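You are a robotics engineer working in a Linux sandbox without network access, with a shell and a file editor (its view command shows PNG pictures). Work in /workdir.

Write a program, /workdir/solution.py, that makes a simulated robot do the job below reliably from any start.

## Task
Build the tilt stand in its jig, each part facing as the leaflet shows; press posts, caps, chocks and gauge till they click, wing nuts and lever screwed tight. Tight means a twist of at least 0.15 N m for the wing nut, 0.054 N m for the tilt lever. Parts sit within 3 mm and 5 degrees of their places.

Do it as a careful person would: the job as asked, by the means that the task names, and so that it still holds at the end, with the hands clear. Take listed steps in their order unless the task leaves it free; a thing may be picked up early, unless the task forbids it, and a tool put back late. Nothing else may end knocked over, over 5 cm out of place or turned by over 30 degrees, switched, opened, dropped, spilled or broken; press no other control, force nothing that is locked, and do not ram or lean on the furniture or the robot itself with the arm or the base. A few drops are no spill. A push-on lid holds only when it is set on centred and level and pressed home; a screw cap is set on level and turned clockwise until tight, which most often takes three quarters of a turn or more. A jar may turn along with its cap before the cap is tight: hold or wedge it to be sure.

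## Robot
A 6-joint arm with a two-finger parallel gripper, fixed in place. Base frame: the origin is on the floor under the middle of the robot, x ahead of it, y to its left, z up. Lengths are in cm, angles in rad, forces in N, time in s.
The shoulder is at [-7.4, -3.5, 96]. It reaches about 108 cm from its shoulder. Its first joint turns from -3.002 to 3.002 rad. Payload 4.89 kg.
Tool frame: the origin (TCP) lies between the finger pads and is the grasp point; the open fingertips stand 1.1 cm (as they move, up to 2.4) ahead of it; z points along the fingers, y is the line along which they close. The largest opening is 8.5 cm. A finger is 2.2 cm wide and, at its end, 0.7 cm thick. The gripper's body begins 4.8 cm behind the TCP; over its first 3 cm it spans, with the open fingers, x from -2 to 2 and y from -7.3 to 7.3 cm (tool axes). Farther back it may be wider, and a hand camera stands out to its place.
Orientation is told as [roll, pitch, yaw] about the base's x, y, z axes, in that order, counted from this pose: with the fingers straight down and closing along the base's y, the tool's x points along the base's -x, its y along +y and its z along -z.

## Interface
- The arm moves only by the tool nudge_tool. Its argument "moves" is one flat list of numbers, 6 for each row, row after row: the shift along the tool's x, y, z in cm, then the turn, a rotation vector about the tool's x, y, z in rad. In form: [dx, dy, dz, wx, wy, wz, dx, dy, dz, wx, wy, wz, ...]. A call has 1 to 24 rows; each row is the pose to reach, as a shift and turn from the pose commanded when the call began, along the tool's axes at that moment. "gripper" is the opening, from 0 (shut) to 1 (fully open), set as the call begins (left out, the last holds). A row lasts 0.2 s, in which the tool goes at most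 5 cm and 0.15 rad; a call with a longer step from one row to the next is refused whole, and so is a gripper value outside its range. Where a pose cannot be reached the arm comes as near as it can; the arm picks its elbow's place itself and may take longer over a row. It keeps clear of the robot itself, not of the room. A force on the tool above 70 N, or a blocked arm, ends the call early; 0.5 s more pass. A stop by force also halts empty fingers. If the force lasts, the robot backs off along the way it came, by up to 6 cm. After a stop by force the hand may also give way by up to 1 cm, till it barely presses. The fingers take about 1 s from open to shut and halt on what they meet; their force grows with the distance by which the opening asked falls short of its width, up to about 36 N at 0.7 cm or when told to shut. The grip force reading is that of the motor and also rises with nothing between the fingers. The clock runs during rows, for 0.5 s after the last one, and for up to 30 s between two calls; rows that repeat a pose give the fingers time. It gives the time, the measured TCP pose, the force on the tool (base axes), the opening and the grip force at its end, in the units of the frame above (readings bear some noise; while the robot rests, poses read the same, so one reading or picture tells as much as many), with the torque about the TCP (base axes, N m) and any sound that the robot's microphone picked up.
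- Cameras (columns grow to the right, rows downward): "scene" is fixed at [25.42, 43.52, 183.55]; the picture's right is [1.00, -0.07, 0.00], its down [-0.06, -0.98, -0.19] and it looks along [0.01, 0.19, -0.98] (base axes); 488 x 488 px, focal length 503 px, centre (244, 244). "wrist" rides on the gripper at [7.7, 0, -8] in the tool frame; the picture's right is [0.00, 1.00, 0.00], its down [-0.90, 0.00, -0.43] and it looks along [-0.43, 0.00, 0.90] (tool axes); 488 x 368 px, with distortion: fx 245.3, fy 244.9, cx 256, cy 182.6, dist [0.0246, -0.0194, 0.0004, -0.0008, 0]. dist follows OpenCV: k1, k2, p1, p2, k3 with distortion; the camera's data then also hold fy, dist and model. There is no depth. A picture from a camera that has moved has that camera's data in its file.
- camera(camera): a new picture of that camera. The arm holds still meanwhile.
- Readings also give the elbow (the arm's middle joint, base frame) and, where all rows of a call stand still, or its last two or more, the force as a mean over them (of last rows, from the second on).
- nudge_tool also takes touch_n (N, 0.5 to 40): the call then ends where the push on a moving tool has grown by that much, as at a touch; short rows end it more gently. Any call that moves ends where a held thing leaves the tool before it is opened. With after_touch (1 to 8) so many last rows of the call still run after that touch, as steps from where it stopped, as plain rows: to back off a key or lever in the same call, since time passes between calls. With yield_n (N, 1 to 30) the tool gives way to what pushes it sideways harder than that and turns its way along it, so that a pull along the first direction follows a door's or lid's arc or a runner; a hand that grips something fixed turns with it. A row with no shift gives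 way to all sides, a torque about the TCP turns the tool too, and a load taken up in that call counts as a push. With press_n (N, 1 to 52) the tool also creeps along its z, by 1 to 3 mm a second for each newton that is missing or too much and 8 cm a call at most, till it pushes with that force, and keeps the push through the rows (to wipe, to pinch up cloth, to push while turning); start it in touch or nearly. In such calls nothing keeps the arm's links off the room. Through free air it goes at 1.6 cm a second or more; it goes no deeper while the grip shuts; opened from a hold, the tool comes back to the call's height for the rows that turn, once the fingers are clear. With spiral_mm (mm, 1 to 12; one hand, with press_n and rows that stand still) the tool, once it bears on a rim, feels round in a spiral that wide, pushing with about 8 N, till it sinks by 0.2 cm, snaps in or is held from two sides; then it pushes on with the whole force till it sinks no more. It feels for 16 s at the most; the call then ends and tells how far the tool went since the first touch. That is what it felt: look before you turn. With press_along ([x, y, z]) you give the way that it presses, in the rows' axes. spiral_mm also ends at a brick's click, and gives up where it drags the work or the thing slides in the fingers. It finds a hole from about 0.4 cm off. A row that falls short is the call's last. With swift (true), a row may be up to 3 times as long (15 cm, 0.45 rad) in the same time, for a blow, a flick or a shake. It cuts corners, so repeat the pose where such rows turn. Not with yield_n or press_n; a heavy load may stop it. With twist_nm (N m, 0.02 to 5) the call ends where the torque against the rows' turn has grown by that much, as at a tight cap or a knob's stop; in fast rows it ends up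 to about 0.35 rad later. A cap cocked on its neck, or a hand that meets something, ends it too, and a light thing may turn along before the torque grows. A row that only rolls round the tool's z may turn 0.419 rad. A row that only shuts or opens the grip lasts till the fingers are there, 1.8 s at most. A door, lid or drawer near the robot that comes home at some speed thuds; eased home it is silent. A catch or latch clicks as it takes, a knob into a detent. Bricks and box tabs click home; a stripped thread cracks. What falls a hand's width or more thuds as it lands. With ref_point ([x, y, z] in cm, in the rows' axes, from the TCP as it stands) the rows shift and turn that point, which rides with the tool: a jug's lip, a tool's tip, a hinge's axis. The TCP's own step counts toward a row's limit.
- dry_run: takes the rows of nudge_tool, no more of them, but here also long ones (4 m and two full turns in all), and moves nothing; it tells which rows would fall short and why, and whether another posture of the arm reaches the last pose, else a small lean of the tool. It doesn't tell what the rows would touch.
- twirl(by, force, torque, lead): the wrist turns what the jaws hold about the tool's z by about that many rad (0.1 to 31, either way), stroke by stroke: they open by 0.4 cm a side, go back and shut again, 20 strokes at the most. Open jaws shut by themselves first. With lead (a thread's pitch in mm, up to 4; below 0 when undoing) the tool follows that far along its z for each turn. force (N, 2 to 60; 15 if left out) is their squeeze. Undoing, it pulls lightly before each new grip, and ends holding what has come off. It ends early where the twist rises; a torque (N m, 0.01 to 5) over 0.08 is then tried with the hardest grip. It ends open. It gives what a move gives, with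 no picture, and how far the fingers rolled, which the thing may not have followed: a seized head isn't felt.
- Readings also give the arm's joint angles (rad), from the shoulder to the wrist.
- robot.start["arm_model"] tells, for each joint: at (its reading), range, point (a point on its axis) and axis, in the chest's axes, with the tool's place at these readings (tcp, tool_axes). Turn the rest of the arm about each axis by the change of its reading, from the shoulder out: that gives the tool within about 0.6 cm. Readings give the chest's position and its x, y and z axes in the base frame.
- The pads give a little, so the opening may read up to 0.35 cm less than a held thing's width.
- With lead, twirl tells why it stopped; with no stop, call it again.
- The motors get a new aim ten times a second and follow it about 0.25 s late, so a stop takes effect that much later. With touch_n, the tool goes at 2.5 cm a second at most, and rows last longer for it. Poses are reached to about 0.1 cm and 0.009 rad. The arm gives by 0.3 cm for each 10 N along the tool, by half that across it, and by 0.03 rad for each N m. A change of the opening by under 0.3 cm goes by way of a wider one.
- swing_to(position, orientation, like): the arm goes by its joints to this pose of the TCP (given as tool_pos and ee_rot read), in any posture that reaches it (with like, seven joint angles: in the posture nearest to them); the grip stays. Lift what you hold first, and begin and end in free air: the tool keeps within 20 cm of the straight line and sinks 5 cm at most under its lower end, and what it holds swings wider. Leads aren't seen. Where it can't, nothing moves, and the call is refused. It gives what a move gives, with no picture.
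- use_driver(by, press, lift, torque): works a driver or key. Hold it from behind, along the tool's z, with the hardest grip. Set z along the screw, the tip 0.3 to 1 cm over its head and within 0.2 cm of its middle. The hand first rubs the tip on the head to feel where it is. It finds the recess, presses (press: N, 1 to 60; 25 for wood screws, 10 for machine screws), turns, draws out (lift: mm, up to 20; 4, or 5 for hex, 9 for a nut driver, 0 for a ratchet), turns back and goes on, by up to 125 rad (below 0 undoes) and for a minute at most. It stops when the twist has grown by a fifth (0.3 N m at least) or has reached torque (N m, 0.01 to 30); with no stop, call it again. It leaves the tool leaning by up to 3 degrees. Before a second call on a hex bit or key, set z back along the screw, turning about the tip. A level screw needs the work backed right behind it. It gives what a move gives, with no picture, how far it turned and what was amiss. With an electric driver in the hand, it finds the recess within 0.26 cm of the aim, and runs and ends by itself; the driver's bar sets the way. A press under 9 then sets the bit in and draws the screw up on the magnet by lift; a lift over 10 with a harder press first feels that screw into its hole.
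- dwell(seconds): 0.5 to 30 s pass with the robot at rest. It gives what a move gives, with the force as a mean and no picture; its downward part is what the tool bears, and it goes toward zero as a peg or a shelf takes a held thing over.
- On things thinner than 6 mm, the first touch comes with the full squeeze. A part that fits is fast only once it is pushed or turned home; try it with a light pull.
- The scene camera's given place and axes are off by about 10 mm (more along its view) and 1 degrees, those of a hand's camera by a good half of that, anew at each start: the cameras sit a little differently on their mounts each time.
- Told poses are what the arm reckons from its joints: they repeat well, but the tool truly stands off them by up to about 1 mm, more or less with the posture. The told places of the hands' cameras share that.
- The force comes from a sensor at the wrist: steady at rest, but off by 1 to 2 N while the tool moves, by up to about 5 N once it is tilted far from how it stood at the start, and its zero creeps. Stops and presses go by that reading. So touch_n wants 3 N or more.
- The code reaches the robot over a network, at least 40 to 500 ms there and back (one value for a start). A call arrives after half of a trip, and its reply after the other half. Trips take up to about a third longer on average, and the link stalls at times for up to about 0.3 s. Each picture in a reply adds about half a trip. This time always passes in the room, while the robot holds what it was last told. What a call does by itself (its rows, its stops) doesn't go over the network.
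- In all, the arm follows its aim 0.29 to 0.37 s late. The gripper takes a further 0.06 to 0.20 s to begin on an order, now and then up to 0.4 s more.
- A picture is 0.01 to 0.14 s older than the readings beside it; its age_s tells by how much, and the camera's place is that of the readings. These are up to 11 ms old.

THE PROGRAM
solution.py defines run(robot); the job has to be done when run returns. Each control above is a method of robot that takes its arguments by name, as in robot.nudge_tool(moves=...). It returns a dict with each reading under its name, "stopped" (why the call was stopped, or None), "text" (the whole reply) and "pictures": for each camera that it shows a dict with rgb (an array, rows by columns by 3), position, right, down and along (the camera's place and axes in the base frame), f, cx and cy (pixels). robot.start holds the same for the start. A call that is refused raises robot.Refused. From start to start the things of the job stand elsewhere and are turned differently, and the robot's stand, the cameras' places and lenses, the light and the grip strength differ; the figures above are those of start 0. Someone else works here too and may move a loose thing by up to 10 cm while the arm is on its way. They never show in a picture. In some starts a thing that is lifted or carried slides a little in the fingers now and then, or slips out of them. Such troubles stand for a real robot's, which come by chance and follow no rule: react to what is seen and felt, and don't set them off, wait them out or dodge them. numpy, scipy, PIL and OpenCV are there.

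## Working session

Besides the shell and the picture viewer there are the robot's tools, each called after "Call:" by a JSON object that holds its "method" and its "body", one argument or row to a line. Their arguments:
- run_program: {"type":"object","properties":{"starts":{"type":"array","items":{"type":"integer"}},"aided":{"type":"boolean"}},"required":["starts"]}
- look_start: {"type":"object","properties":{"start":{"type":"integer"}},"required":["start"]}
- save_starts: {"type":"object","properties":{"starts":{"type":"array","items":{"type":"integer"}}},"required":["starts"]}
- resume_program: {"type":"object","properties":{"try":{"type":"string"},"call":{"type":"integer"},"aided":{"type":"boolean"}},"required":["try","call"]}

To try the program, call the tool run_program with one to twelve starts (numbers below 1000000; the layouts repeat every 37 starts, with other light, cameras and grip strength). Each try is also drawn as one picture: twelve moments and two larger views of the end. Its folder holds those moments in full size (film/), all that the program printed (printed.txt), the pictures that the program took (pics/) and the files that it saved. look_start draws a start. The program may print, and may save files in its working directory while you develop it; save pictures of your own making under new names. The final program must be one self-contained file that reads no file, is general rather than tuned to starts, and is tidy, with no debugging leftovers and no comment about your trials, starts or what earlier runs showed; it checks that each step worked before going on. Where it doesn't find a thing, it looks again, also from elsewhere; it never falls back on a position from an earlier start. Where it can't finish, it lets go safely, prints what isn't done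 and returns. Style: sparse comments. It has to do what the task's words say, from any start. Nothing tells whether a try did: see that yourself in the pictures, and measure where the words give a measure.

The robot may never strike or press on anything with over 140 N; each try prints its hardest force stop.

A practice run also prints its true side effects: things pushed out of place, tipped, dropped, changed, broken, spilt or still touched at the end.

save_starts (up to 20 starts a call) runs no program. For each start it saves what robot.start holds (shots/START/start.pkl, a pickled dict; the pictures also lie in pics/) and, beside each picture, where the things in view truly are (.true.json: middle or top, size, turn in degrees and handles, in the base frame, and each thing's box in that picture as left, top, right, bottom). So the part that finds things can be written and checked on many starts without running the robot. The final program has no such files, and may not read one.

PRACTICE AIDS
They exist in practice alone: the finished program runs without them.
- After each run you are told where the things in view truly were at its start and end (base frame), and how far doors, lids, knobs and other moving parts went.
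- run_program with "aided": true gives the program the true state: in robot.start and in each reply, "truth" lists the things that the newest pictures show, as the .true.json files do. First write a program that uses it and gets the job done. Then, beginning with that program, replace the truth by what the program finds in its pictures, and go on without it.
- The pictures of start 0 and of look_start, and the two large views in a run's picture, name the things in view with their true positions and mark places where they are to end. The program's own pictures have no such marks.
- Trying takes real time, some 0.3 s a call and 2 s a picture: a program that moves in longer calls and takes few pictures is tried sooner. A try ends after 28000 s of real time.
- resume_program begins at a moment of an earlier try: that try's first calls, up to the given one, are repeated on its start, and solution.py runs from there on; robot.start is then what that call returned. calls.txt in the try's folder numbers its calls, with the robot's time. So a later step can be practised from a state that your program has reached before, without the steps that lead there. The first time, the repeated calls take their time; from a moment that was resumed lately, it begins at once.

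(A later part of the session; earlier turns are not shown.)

View /workdir/tmp/a.png

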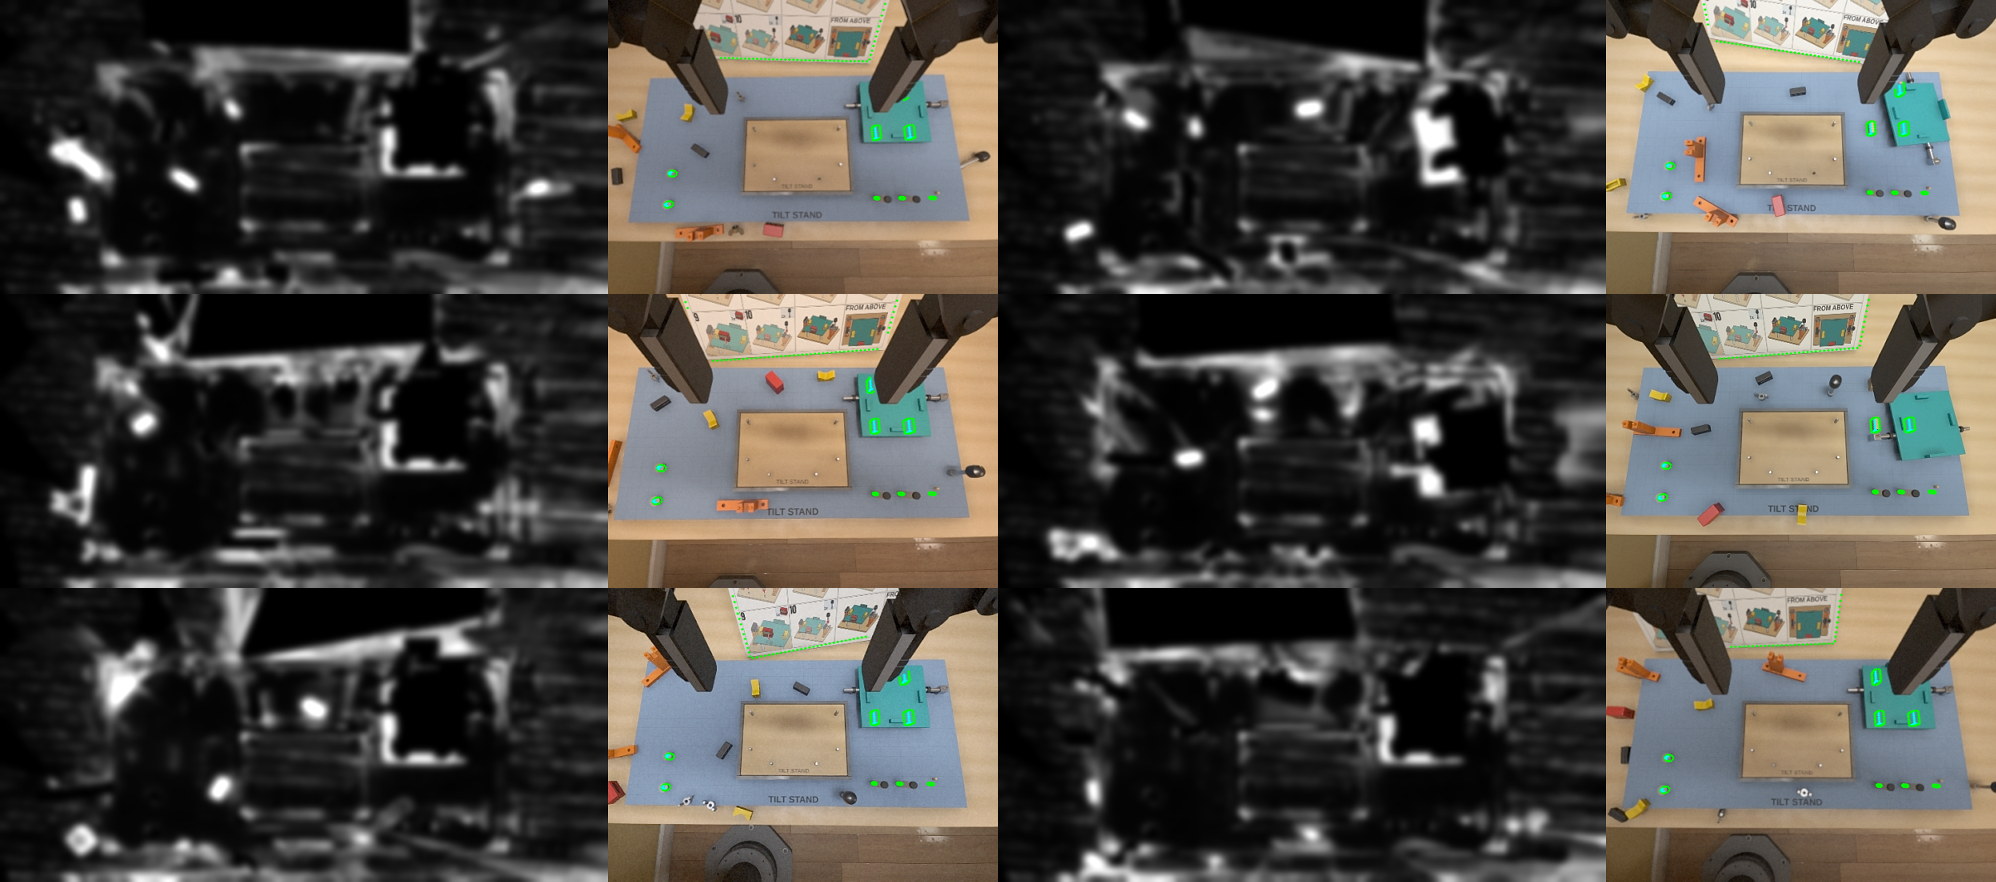

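```bash
cd /workdir && cut -c1-230 runs/010_start11/printed.txt | tail -48; cut -c1-200 runs/009_start11/printed.txt | head -14; python3 - <<'E'
import pickle
L=pickle.load(open('/workdir/runs/008_start11/log.pkl','rb'))
for n,o in L:
    if '_kw' in o and (o['_kw'].get('touch_n') or o['_kw'].get('press_n')): print(o['_n'],{k:v for k,v in o['_kw'].items() if k!='moves'},o['tool_pos'],o['force'],o['stopped'],[l for l in o['text'].split('\n') if ':' not in l or l.startswith(('heard','press','spiral'))][:3])
E
```

```text
12 regrip t169.2 p[8.9  5.21 5.56] q6 -2.899 F[ 1.2 -1.4  0.3] M[-0.07 -0.02 -0.02] w0.4 g31.7  [100]
13 turn t174.2 p[8.86 5.22 5.47] q6 2.901 F[ 1.2 -3.4  0. ] M[ 0.01 -0.02  0.02] w0.4 g31.5  [118]
     wing nut [8.8 5.2 3.1] -113.0 0
     wing nut [-30.7  16.1   0.9] -75.0 0
16 regrip t181.0 p[8.87 5.2  5.48] q6 -2.906 F[ 0.8 -0.6  0.4] M[-0.03 -0.01 -0.03] w0.4 g31.4  [129]
17 turn t185.8 p[8.89 5.2  5.39] q6 2.897 F[ 1.6 -3.9  0.3] M[ 0.03 -0.05  0.03] w0.4 g31.4  [145]
19 regrip t193.2 p[8.87 5.2  5.33] q6 -2.901 F[ 0.6 -1.6 -0.2] M[-0.11 -0.07 -0.02] w0.4 g31.2  [155]
20 turn t194.6 p[8.87 5.2  5.32] q6 -2.311 F[ 0.6 -1.2  0.2] M[ 0.14  0.04 -0.08] w0.4 g31.0 stopped in row 4: the torque grew by the amount asked; the commanded pose is now the measured one [159]
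     wing nut [8.8 5.2 2.9] -173.0 0
     wing nut [-30.7  16.1   0.9] -75.0 0
22 rest t195.9 p[8.87 5.2  5.33] q6 -2.342 F[-0.1  0.   0.4] M[-0.01 -0.03 -0.04] w0.4 g31.3  [164]
23 tighten t197.7 p[8.87 5.19 5.32] q6 -2.255 F[-0.3  0.4 -0. ] M[-0.04 -0.04  0.08] w0.4 g31.7  [170]
24 tighten t199.5 p[8.87 5.19 5.32] q6 -2.168 F[-0.  -0.2 -0. ] M[0.01 0.01 0.12] w0.4 g31.2  [175]
25 tighten t201.3 p[8.87 5.18 5.32] q6 -2.08 F[ 0.  -0.3  0.4] M[0.02 0.01 0.15] w0.4 g31.4  [180]
26 tighten t203.1 p[8.87 5.16 5.32] q6 -1.988 F[-0.1 -0.5  0.2] M[-0.02  0.02  0.19] w0.4 g31.2  [186]
     wing nut [8.8 5.2 2.9] 168.0 0
     wing nut [-30.7  16.1   0.9] -75.0 0
32 grip t212.9 p[16.27 -8.73  6.06] q6 -0.878 F[-2.2  0.   0.9] M[-0.02  0.25 -0.01] w1.33 g34.9  [200]
33 lifted t214.1 p[16.42 -8.78 13.95] q6 -0.878 F[ 0.3 -0.6 -0.4] M[ 0.1   0.05 -0.02] w1.27 g35.1  [203]
34 hover t216.5 p[ 4.83 -5.36  8.14] q6 -0.723 F[ 0.  -0.3  0. ] M[ 0.06  0.   -0.02] w1.27 g34.8  [208]
     rest post [ 4.8 -5.6  4.8] -1.0 1
     rest post [21.  -9.   2.7] 0.0 0
36 down t218.2 p[ 4.84 -5.34  7.89] q6 -0.723 F[0.2 0.1 1. ] M[0.04 0.01 0.01] w1.27 g34.5 stopped in row 4: the force on the tool changed by as much as was asked; the commanded pose now lies on the row's line, as far along as the
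37 press10 t224.9 p[ 5.22 -5.52  6.91] q6 -0.726 F[-0.4 -0.7  7.5] M[ 0.05 -0.03 -0.01] w1.27 g34.6 the tool went since the first touch: [0.35, -0.19, -0.99] | stopped in row 6: it sank and bears again, or is held from two sides; 
38 press10 t226.7 p[ 5.24 -5.5   6.9 ] q6 -0.726 F[-1.1 -1.7  8.8] M[-0.07  0.1   0.  ] w1.27 g34.8  [242]
39 press20 t228.5 p[ 5.29 -5.45  6.88] q6 -0.726 F[-2.4 -3.3 18.4] M[-0.2   0.13  0.  ] w1.27 g34.5  [247]
40 press30 t230.3 p[ 5.28 -5.35  6.77] q6 -0.728 F[-3.  -2.1 27.1] M[-0.13  0.11  0.  ] w1.27 g34.8  [253]
     rest post [ 5.3 -5.6  3.6] -1.0 2
     rest post [21.  -9.   2.7] 0.0 0
46 grip t239.3 p[20.95 -9.23  4.71] q6 -0.883 F[ 1.6 -0.1  0.7] M[ 0.02 -0.11 -0.01] w1.27 g34.5  [268]
47 lifted t240.5 p[20.91 -9.13 12.6 ] q6 -0.883 F[ 0.1 -0.3 -0.5] M[ 0.03  0.   -0.01] w1.27 g34.0  [272]
48 hover t243.5 p[-4.63 -5.43  6.78] q6 -0.569 F[-0.4 -0.1  0.3] M[ 0.   -0.07 -0.01] w1.27 g34.4  [277]
     rest post [ 5.3 -5.7  3.6] -1.0 0
     rest post [-4.7 -5.2  4.8] 0.0 0
50 down t245.4 p[-4.51 -5.35  6.36] q6 -0.569 F[ 1.1  0.6 -0.5] M[ 0.    0.   -0.02] w1.27 g34.6 stopped in row 6: the force on the tool changed by as much as was asked; the commanded pose now lies on the row's line, as far along 
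51 press30 t247.2 p[-4.49 -5.34  5.58] q6 -0.569 F[ 0.7 -1.8 15.8] M[-0.08  0.08 -0.02] w1.27 g35.1 heard: snap [289]
     rest post [ 5.2 -5.7  3.6] -1.0 0
     rest post [-4.5 -5.2  3.6] 0.0 0
57 grip t257.1 p[17.53 12.96 10.17] q6 0.737 F[-0.1 -0.   0.5] M[ 0.01 -0.02  0.  ] w0.0 g28.5  [301]
58 lifted t258.1 p[17.43 12.84 12.09] q6 0.735 F[-0.2  0.   0.4] M[ 0.   -0.02 -0.01] w0.0 g28.0 out of reach, approached as far as the arm can: row 1 (row 1: joint 3 at its end (1 is at the shoulder); short by 2.0 cm and 0.0 rad)
     tilt platform [21.3  8.9  2.2] 0.0 0
60 hold t259.9 p[17.42 12.83 12.06] q6 0.737 F[-0.2 -0.2  0.2] M[ 0.03 -0.02 -0.01] w0.0 g28.5  [305]
61 hover t262.5 p[ 0.04  4.86 10.82] q6 1.025 F[-0.2  0.   0.5] M[ 0.01 -0.02 -0.01] w0.0 g28.3  [308]
     tilt platform [21.3  8.9  2.2] 0.0 0
63 down t265.9 p[0.05 4.86 8.96] q6 1.025 F[-0.2 -0.2  0.3] M[ 0.04 -0.03 -0.01] w0.0 g28.1  [313]
     tilt platform [21.3  8.9  2.2] 0.0 0
65 open t267.4 p[0.06 4.86 8.95] q6 1.025 F[-0.  -0.1  0.3] M[ 0.04 -0.01 -0.01] w2.01 g0.0  [315]
     tilt platform [21.3  8.9  2.2] 0.0 0
1 twirl t174.0 p[8.89 5.16 6.08] q6 2.48 F[-0.2 -0.1 -0.2] M[ 0.   -0.01  0.  ] w1.27 g0.0 fingers rolled: 9.006 | strokes: 4 [101]
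     wing nut [8.8 5.2 3.5] -89.0 0
     wing nut [-30.7  16.1   0.9] -75.0 0
3 twirl t220.7 p[8.83 5.15 6.03] q6 2.053 F[-0.1  0.4  0.2] M[-0.03 -0.02  0.01] w1.27 g0.1 fingers rolled: 9.006 | strokes: 4 [195]
     wing nut [8.8 5.2 3.5] -64.0 0
     wing nut [-30.7  16.1   0.9] -75.0 0
10 {'touch_n': 4} [42.79, 66.51, 84.56] [-0.5, 0.5, 1.2] stopped in row 5: the force on the tool changed by as much as was asked; the commanded pose now lies on the row's line, as far along as the tool got []
11 {'press_n': 12, 'spiral_mm': 4} [42.79, 66.31, 82.48] [0.2, 0.2, 1.1] stopped in row 6: it sank and bears again, or is held from two sides; the commanded pose is now the measured one []
12 {'press_n': 10} [42.8, 66.32, 82.47] [-0.8, -1.4, 10.0] None []
25 {'touch_n': 4} [25.14, 66.59, 84.08] [0.1, 0.1, 1.0] stopped in row 4: the force on the tool changed by as much as was asked; the commanded pose now lies on the row's line, as far along as the tool got []
26 {'press_n': 12, 'spiral_mm': 4} [25.22, 66.32, 82.04] [0.1, 0.2, 1.5] stopped in row 6: it sank and bears again, or is held from two sides; the commanded pose is now the measured one []
27 {'press_n': 10} [25.23, 66.33, 82.03] [-1.0, -1.7, 9.1] None []
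38 {'touch_n': 4} [42.9, 71.69, 80.33] [-0.6, -0.2, 0.4] stopped in row 6: the force on the tool changed by as much as was asked; the commanded pose now lies on the row's line, as far along as the tool got []
49 {'touch_n': 4} [25.08, 71.63, 80.88] [0.0, 0.0, 0.0] stopped in row 4: the force on the tool changed by as much as was asked; the commanded pose now lies on the row's line, as far along as the tool got []
61 {'touch_n': 4} [42.92, 71.68, 82.26] [-0.6, -0.4, 0.7] stopped in row 6: the force on the tool changed by as much as was asked; the commanded pose now lies on the row's line, as far along as the tool got []
63 {'press_n': 4, 'twist_nm': 0.2} [42.88, 71.68, 82.0] [-2.1, -2.6, 0.5] None []
65 {'press_n': 4, 'twist_nm': 0.2} [42.87, 71.67, 81.97] [-2.8, -3.5, 4.5] None []
67 {'press_n': 4, 'twist_nm': 0.2} [42.87, 71.68, 81.96] [-3.4, -3.7, 3.7] None []
69 {'press_n': 4, 'twist_nm': 0.2} [42.87, 71.69, 81.93] [-0.7, -1.2, 4.2] None []
71 {'press_n': 4, 'twist_nm': 0.2} [42.89, 71.68, 81.91] [-0.6, -1.1, 4.3] None []
```

```bash
cd /workdir && ls -la . src tmp runs && cat build.sh && cat src/a_geom.py src/b_parts.py
```

```text
.:
total 68
drwxr-xr-x 10 agent agent  4096 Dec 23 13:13 .
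drwxr-xr-x 22 root  root   4096 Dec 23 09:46 ..
drwxr-xr-x  2 agent agent  4096 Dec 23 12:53 __pycache__
-rwxr-xr-x  1 agent agent   200 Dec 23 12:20 build.sh
drwxr-xr-x  2 agent agent  4096 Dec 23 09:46 pics
drwxr-xr-x 16 agent agent  4096 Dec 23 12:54 runs
drwxr-xr-x 42 agent agent  4096 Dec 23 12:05 shots
-rw-r--r--  1 agent agent 24130 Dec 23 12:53 solution.py
drwxr-xr-x  2 agent agent  4096 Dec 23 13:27 src
drwxr-xr-x  2 agent agent  4096 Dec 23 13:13 src_old
drwxr-xr-x  3 agent agent  4096 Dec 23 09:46 start0
drwxr-xr-x  2 agent agent  4096 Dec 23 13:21 tmp

runs:
total 64
drwxr-xr-x 16 agent agent 4096 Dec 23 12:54 .
drwxr-xr-x 10 agent agent 4096 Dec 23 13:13 ..
drwxr-xr-x  3 agent agent 4096 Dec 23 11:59 002_start1
drwxr-xr-x  4 agent agent 4096 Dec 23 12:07 004_start13
drwxr-xr-x  4 agent agent 4096 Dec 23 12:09 005_start13
drwxr-xr-x  4 agent agent 4096 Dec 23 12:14 006_start13
drwxr-xr-x  4 agent agent 4096 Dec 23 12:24 007_start13
drwxr-xr-x  4 agent agent 4096 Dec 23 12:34 008_start11
drwxr-xr-x  4 agent agent 4096 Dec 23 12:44 009_start11
drwxr-xr-x  4 agent agent 4096 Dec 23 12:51 010_start11
drwxr-xr-x  4 agent agent 4096 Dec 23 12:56 011_start0
drwxr-xr-x  4 agent agent 4096 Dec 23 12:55 011_start10
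drwxr-xr-x  4 agent agent 4096 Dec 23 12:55 011_start15
drwxr-xr-x  4 agent agent 4096 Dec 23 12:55 011_start16
drwxr-xr-x  4 agent agent 4096 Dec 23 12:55 011_start33
drwxr-xr-x  4 agent agent 4096 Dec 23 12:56 011_start34

src:
total 100
drwxr-xr-x  2 agent agent  4096 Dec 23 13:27 .
drwxr-xr-x 10 agent agent  4096 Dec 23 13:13 ..
-rw-r--r--  1 agent agent  7223 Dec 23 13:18 a_geom.py
-rw-r--r--  1 agent agent  5424 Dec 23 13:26 b_parts.py
-rw-r--r--  1 agent agent  6914 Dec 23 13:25 c_view.py
-rw-r--r--  1 agent agent  5101 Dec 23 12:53 d_arm.py
-rw-r--r--  1 agent agent  4185 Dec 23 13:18 e_jig.py
-rw-r--r--  1 agent agent 10545 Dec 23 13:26 f_fit.py
-rw-r--r--  1 agent agent  6852 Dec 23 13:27 g_bench.py
-rw-r--r--  1 agent agent  1484 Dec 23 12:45 m1.txt
-rw-r--r--  1 agent agent  1179 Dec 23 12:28 m_common.txt
-rw-r--r--  1 agent agent   899 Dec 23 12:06 x1.py
-rw-r--r--  1 agent agent  1484 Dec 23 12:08 x2.py
-rw-r--r--  1 agent agent  1690 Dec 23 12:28 x_dev.py
-rw-r--r--  1 agent agent  1974 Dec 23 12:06 xlib.py
-rw-r--r--  1 agent agent  1901 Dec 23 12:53 y_data.py
-rw-r--r--  1 agent agent  2663 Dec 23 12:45 y_exp.py

tmp:
total 22116
drwxr-xr-x  2 agent agent    4096 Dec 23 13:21 .
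drwxr-xr-x 10 agent agent    4096 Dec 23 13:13 ..
-rw-r--r--  1 agent agent 1936283 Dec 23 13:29 a.png
-rw-r--r--  1 agent agent 1121717 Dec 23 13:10 b.png
-rw-r--r--  1 agent agent    3449 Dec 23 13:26 dev.py
-rw-r--r--  1 agent agent     825 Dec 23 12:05 lay.py
-rw-r--r--  1 agent agent 3334726 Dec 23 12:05 m0.png
-rw-r--r--  1 agent agent 3468829 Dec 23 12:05 m1.png
-rw-r--r--  1 agent agent 3249809 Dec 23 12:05 m2.png
-rw-r--r--  1 agent agent 3264499 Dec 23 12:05 m3.png
-rw-r--r--  1 agent agent     684 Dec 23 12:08 mont.py
-rw-r--r--  1 agent agent    1895 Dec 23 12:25 par.pkl
-rw-r--r--  1 agent agent    4538 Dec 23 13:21 pfit.py
-rw-r--r--  1 agent agent 2068531 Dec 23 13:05 s0.png
-rw-r--r--  1 agent agent 2193466 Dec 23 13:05 s15.png
-rw-r--r--  1 agent agent    6057 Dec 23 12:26 shapes0.py
-rw-r--r--  1 agent agent     807 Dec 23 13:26 t.py
-rw-r--r--  1 agent agent     915 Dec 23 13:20 t_loc.py
-rw-r--r--  1 agent agent 1945113 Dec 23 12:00 z.png
#!/bin/bash
cd /workdir; if [ "$1" = final ]; then cat src/[a-w]_*.py > solution.py; else cat src/[a-w]_*.py src/x_dev.py ${1:-src/y_exp.py} > solution.py; fi; python3 -m py_compile solution.py; date
"""Builds the tilt stand: finds the parts with the cameras, sets them upright and fits them in the leaflet's order.

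Lengths are in cm. Poses are 4 x 4 matrices. The jig frame lies on the board under the middle of the
stand's base, x to the right and y towards the leaflet.
"""
import functools
import itertools

import cv2
import numpy as np
from scipy import ndimage, sparse
from scipy.spatial import ConvexHull
from scipy.spatial.transform import Rotation

PI = np.pi
EX, EY, EZ = np.eye(3)
DOWN = np.diag([-1.0, 1.0, -1.0])


# ---------------------------------------------------------------- geometry

def rot(v):
    return cv2.Rodrigues(np.asarray(v, float))[0]


def rotvec(R):
    return Rotation.from_matrix(R[:3, :3]).as_rotvec()


def rz(a):
    return rot([0, 0, a])


def pose(p=(0, 0, 0), R=None):
    T = np.eye(4)
    T[:3, 3] = p
    if R is not None:
        T[:3, :3] = R
    return T


def inv(T):
    return pose(-T[:3, :3].T @ T[:3, 3], T[:3, :3].T)


def apply(T, p):
    return np.asarray(p, float) @ T[:3, :3].T + T[:3, 3]


def shifted(T, d):
    return pose(T[:3, 3] + d, T[:3, :3])


def twist(x):
    return pose(x[:3], rot(x[3:6]))


def untwist(T):
    return np.r_[T[:3, 3], rotvec(T)]


def norm(v):
    return float(np.linalg.norm(v))


def unit(v):
    v = np.asarray(v, float)
    return v / (np.linalg.norm(v, axis=-1, keepdims=True) + 1e-12)


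def wrap(a):
    return (a + PI) % (2 * PI) - PI


def yaw_of(T):
    return float(np.arctan2(T[1, 0] - T[0, 1], T[0, 0] + T[1, 1]))


def tilt_of(T):
    return float(np.arccos(np.clip(T[2, 2], -1, 1)))


def turn_to(a, b):
    """The smallest rotation that takes direction a to b."""
    axis = np.cross(a, b)
    return rot(unit(axis) * np.arctan2(norm(axis), np.dot(a, b)))


def level(T):
    return pose(T[:3, 3], turn_to(T[:3, 2], EZ) @ T[:3, :3])


# ---------------------------------------------------------------- shapes

class Solid:
    """A convex piece of a shape."""

    def __init__(self, corners, tag='', outline_only=False):
        corners = np.asarray(corners, float)
        hull = ConvexHull(corners)
        keep = np.unique(np.round(hull.equations, 5) + 0.0, axis=0, return_index=True)[1]
        self.planes = hull.equations[keep]
        self.corners = corners[hull.vertices]
        self.tag = tag
        self.edges = []
        on = np.abs(self.corners @ self.planes[:, :3].T + self.planes[:, 3]) < 1e-4
        shared = on.T.astype(int) @ on.astype(int)
        for i, j in zip(*np.nonzero(np.triu(shared, 1) >= 2)):
            a, b = self.corners[on[:, i] & on[:, j]][:2]
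            n, m = self.planes[i, :3], self.planes[j, :3]
            self.edges.append((a, b, n, m, outline_only or n @ m > 0.93))

    def depth(self, points):
        """Signed distance to the surface, negative inside; a little short near corners."""
        return (points @ self.planes[:, :3].T + self.planes[:, 3]).max(-1)


def box(x, y, z, tag=''):
    spans = [(-s, s) if np.isscalar(s) else s for s in (x, y, z)]
    return Solid(list(itertools.product(*spans)), tag)


def prism(profile, axis, span, tag='', **kw):
    return Solid([np.insert(np.array(p, float), axis, s) for p in profile for s in span], tag, **kw)


def lathe(profile, at=(0, 0), axis=2, tag='', sides=20, **kw):
    """A convex body of revolution from (radius, height) pairs."""
    turn = np.arange(sides) * 2 * PI / sides
    return Solid([np.insert([at[0] + r * np.cos(a), at[1] + r * np.sin(a)], axis, h)
                  for r, h in profile for a in turn], tag, **kw)


def rod(r, span, at=(0, 0), axis=2, tag=''):
    return lathe([(r, span[0]), (r, span[1])], at, axis, tag)


def loop(points, normal, tag='mark'):
    """Edges drawn on a face: the rim of a hole, a slot or a display."""
    points, normal = np.asarray(points, float), np.asarray(normal, float)
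    return [(a, b, normal, normal, False, tag) for a, b in zip(points, np.roll(points, -1, 0))]


def ring(r, at, z, up=1, tag='mark'):
    turn = np.arange(16) * PI / 8
    return loop(np.c_[at[0] + r * np.cos(turn), at[1] + r * np.sin(turn), np.full(16, z)], up * EZ, tag)


class Shape:
    """Convex pieces, with points along their edges for matching against pictures."""

    def __init__(self, solids, marks=(), step=0.2):
        self.solids = solids
        self.corners = np.vstack([s.corners for s in solids])
        self.lo, self.hi = self.corners.min(0), self.corners.max(0)
        self.centre = (self.lo + self.hi) / 2
        self.radius = np.linalg.norm(self.corners - self.centre, axis=1).max()
        self.planes = np.vstack([s.planes for s in solids])
        self.starts = np.cumsum([0] + [len(s.planes) for s in solids])[:-1]
        edges = [e + (s.tag,) for s in solids for e in s.edges] + list(marks)
        rows, tags = [], []
        for a, b, n, m, smooth, tag in edges:
            length = norm(b - a)
            count = max(1, round(length / step))
            for t in (np.arange(count) + 0.5) / count:
                rows.append(np.r_[a + (b - a) * t, (b - a) / length, n, m, smooth, length / count])
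                tags.append(tag)
        rows, tags = np.array(rows), np.array(tags)
        point, n, m = rows[:, :3], rows[:, 6:9], rows[:, 9:12]
        # where two pieces meet flush there is no edge
        flush = np.zeros(len(rows), bool)
        for a, b in ((n, m), (m, n)):
            out = unit(a - b * (a * b).sum(1, keepdims=True))
            flush |= (self.depth(point + 0.02 * out - 0.004 * b) < 0) & (self.depth(point + 0.02 * out + 0.004 * b) > 0)
        flush &= (n * m).sum(1) < 0.999
        keep = ~flush & (self.depth(point) > -0.005)
        rows, self.tags = rows[keep], tags[keep]
        self.point, self.tangent, self.n, self.m = rows[:, :3], rows[:, 3:6], rows[:, 6:9], rows[:, 9:12]
        self.smooth, self.length = rows[:, 12] > 0, rows[:, 13]
        points = np.vstack([self.corners, self.point])
        self.hull = points[np.unique(np.floor(points / step), axis=0, return_index=True)[1]]

    def depth(self, points):
        d = points @ self.planes[:, :3].T + self.planes[:, 3]
        return np.maximum.reduceat(d, self.starts, axis=-1).min(-1)

    def entry(self, eye, points, shrink=0.0):
        """The fraction of the way from eye to each point at which the shape is hit; inf for a miss."""
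        at_eye = (self.planes[:, :3] @ eye + self.planes[:, 3] + shrink).astype(np.float32)
        slope = (points - eye).astype(np.float32) @ self.planes[:, :3].T.astype(np.float32)
        slope[np.abs(slope) < 1e-7] = 1e-7
        t = -at_eye / slope
        enter = np.maximum.reduceat(np.where(slope < 0, t, 0), self.starts, axis=1)
        leave = np.minimum.reduceat(np.where(slope > 0, t, np.inf), self.starts, axis=1)
        return np.where(enter < leave, enter, np.inf).min(1)

    def visible(self, eye):
        """Indices of the edge points seen from eye, and which of them lie on the outline."""
        to_eye = eye - self.point
        a, b = (to_eye * self.n).sum(1) > 0, (to_eye * self.m).sum(1) > 0
        idx = np.nonzero(np.where(self.smooth, a != b, a | b))[0]
        hit = self.entry(eye, self.point[idx], 0.012)
        return idx[hit > 1], ((a != b)[idx] & np.isinf(hit))[hit > 1]


# ---------------------------------------------------------------- the kit

SIDES = (-1, 1)
HERE = np.eye(4)
TABLE, BASE_TOP, FOOT, FORK, AXLE, DECK = -1.8, 0.8, 0.77, 5.6, 5.0, 0.8
BEARING_X, STUD_Y, PIN_Y, POST_AT = 8.85, 5.2, -2.3, (4.53, -5.2)
BOARD_X, BOARD_Y = (-34, 34), (-13.5, 18.5)


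def rectangle(x, y, z):
    return [(-x, -y, z), (x, -y, z), (x, y, z), (-x, y, z)]


def rounded(x, y, h, r):
    """A block with rounded top edges, as a block whose top is drawn in by as much."""
    return Solid(rectangle(x, y, 0) + rectangle(x, y, h - 3 * r) + rectangle(x - 0.3 * r, y - 0.3 * r, h - 0.2 * r))


BOARD = Shape(
    [box(BOARD_X, BOARD_Y, (TABLE, 0), 'board')]
    + [box(11.6, (s * 7.6, s * 8.4), (0, 0.78), 'rim') for s in SIDES]
    + [box((s * 10.8, s * 11.6), 7.6, (0, 0.78), 'rim') for s in SIDES], step=0.4)

BASE = Shape(
    [box(10.7, 7.5, (0, BASE_TOP), 'base')]
    + [rod(0.29, (BASE_TOP, top), (s * x, y), tag='pin') for s in SIDES
       for x, y, top in ((BEARING_X, STUD_Y, 2.95), (BEARING_X, PIN_Y, 1.8), (*POST_AT, 1.77))], step=0.2)

SHAPES = {
    'upright': Shape(
        [box(0.9, (-3.2, 6.4), (0, FOOT), 'foot'), box(0.7, 1.4, (FOOT, 4.58))]
        + [box(0.7, (s * 0.44, s * 1.4), (4.58, FORK)) for s in SIDES]
        + [lathe([(0.23, FORK), (0.23, 6.0), (0.13, 6.2)], (0, s), sides=12, outline_only=True) for s in SIDES],
        [e for y in (PIN_Y, STUD_Y) for e in ring(0.33, (0, y), FOOT) + ring(0.33, (0, y), 0, -1)], 0.2),
    'washer': Shape([rod(0.9, (0, 0.3))], ring(0.32, (0, 0), 0.3) + ring(0.32, (0, 0), 0, -1), 0.15),
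    'nut': Shape(
        [rod(0.7, (0, 1.0))]
        + [prism([(s * x, z) for x, z in ((0.6, 0.25), (1.3, 0.65), (1.6, 1.1), (1.6, 1.57), (1.3, 1.9), (0.9, 1.9), (0.55, 1))],
                 1, (-0.2, 0.2)) for s in SIDES],
        ring(0.32, (0, 0), 1.0) + ring(0.32, (0, 0), 0, -1), 0.15),
    'post': Shape([rod(0.645, (0, 5.38))], step=0.15),
    'platform': Shape(
        [box(6.78, (-8.39, 5.19), (0.41, DECK), 'plate'), box(2.2, (4.62, 5.19), (DECK, 2.25), 'handle'),
         box(1.3, (-7.51, -6.89), (DECK, 1.48), 'rib'), rod(0.4, (-9.8, 10.0), axis=0, tag='steel'),
         box((10.0, 11.4), 0.7, (-0.7, 0.67), 'steel'), rod(0.26, (0.67, 1.73), (10.7, 0), tag='steel')]
        + [box((s * 4.99, s * 5.59), (-3.26, -0.74), (DECK, 1.45), 'rib') for s in SIDES]
        + [rod(0.68, (s * 7.44, s * 8.03), axis=0, tag='steel') for s in SIDES], step=0.3),
    'cap': Shape([rounded(0.69, 1.79, 1.38, 0.12)], step=0.15),
    'chock': Shape(
        [box(0.8, 0.3, (0, 0.9))]
        + [prism([(s * 1.75, 0), (s * 0.3, 0), (s * 0.3, 0.9), (s * 1.75, 1.75)], 0, (-0.8, 0.8)) for s in SIDES],
        loop(rectangle(0.41, 1.36, 0), -EZ), 0.15),
    'gauge': Shape([rounded(1.89, 0.99, 2.97, 0.15)], step=0.15),
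    'lever': Shape(
        [rod(0.65, (0, 1.1)), rod(0.4, (1.1, 4.78)),
         lathe([(0.93, 4.78), (1.1, 5.15), (1.1, 6.33), (0.72, 6.79)], tag='knob', outline_only=True)], step=0.15),
}

TABLE_TOP = Shape([box(80, (-19.5, 60), (TABLE - 4, TABLE), 'table')], step=200)
LEAFLET = Shape([box(21, (0, 30), (-0.5, 0), 'leaflet')], step=1.0)
LEAFLET_LEAN = 1.0
# where the jig offers parts on pegs
HOMES = {'washer': [(-25.8, -10, 0.9), (-25.8, -3.8, 0.9)], 'post': [(16, -9, 0), (21, -9, 0)], 'lever': [(27, -9, 0)]}
HOLDERS = Shape(
    [box((x - 0.5, x + 0.5), (y - 1.35, y + 1.35), (0, 1.8)) for x in (17, 24) for y in (4.5, 13.7)]
    + [lathe([(0.62, 0), (0.62, z)], (x, y), sides=8, outline_only=True) for x, y, z in HOMES['washer']]
    + [lathe([(0.25, 0), (0.25, 1.2)], (x, y), sides=6, outline_only=True) for at in HOMES.values() for x, y, _ in at], step=0.4)
KIT = ['platform', 'upright', 'upright', 'gauge', 'chock', 'chock', 'washer', 'washer', 'post', 'post', 'lever', 'cap', 'cap', 'nut', 'nut']
ROUND = ('washer', 'post', 'lever')
HALF_TURNS = [np.diag(d).astype(float) for d in ((1, 1, 1), (-1, -1, 1), (1, -1, -1), (-1, 1, -1))]
# turns that leave a part's outline as it is
LOOKALIKE = {'upright': HALF_TURNS[:1], 'platform': HALF_TURNS[:1], 'nut': HALF_TURNS[:2], 'chock': HALF_TURNS[:2],
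             'gauge': HALF_TURNS, 'cap': HALF_TURNS + [rot(EY * PI / 2) @ R for R in HALF_TURNS],
             'washer': HALF_TURNS[::2], 'post': HALF_TURNS[::2], 'lever': HALF_TURNS[:1]}


def reach_of_tips(opening):
    """How far the fingertips stand ahead of the TCP."""
    return np.sqrt(5.715 ** 2 - (opening / 2 - 0.55) ** 2) - 3.245


def hand(opening):
    return hand_shape(round(opening * 5) / 5)


@functools.lru_cache(None)
def hand_shape(opening):
    h, t = opening / 2, reach_of_tips(opening)
    swing = np.arctan2(h - 0.55, t + 3.245) + 0.88

    def link(a, b):
        return [np.add(p, 0.6 * rz(u)[:2, 0]) for p in (a, b) for u in np.arange(4) * PI / 2]

    finger = [([(h, t), (h + 0.7, t), (h + 0.7, t - 3.75), (h, t - 3.75)], 1.1, 'pad'),
              ([(h + 0.7, t - 0.3), (h + 1.35, t - 1.6), (h + 3, t - 4.7), (h + 2.6, t - 5.7), (h + 0.2, t - 4.6)], 0.75, 'finger'),
              (link((1.27, -7.7), (h + 0.72, t - 4.45)), 1.95, 'finger'),
              (link((h + 2.6, t - 5.1), (3.06 + 3.15 * np.sin(swing), -8.35 + 3.15 * np.cos(swing))), 1.35, 'finger')]
    return Shape([prism(np.array(profile) * (s, 1), 0, (-width, width), tag) for s in SIDES for profile, width, tag in finger]
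                 + [box(1.95, 4, (-9, -6.4), 'finger'), box(3.75, 4.2, (-15, -7.6), 'body')], step=0.35)
```

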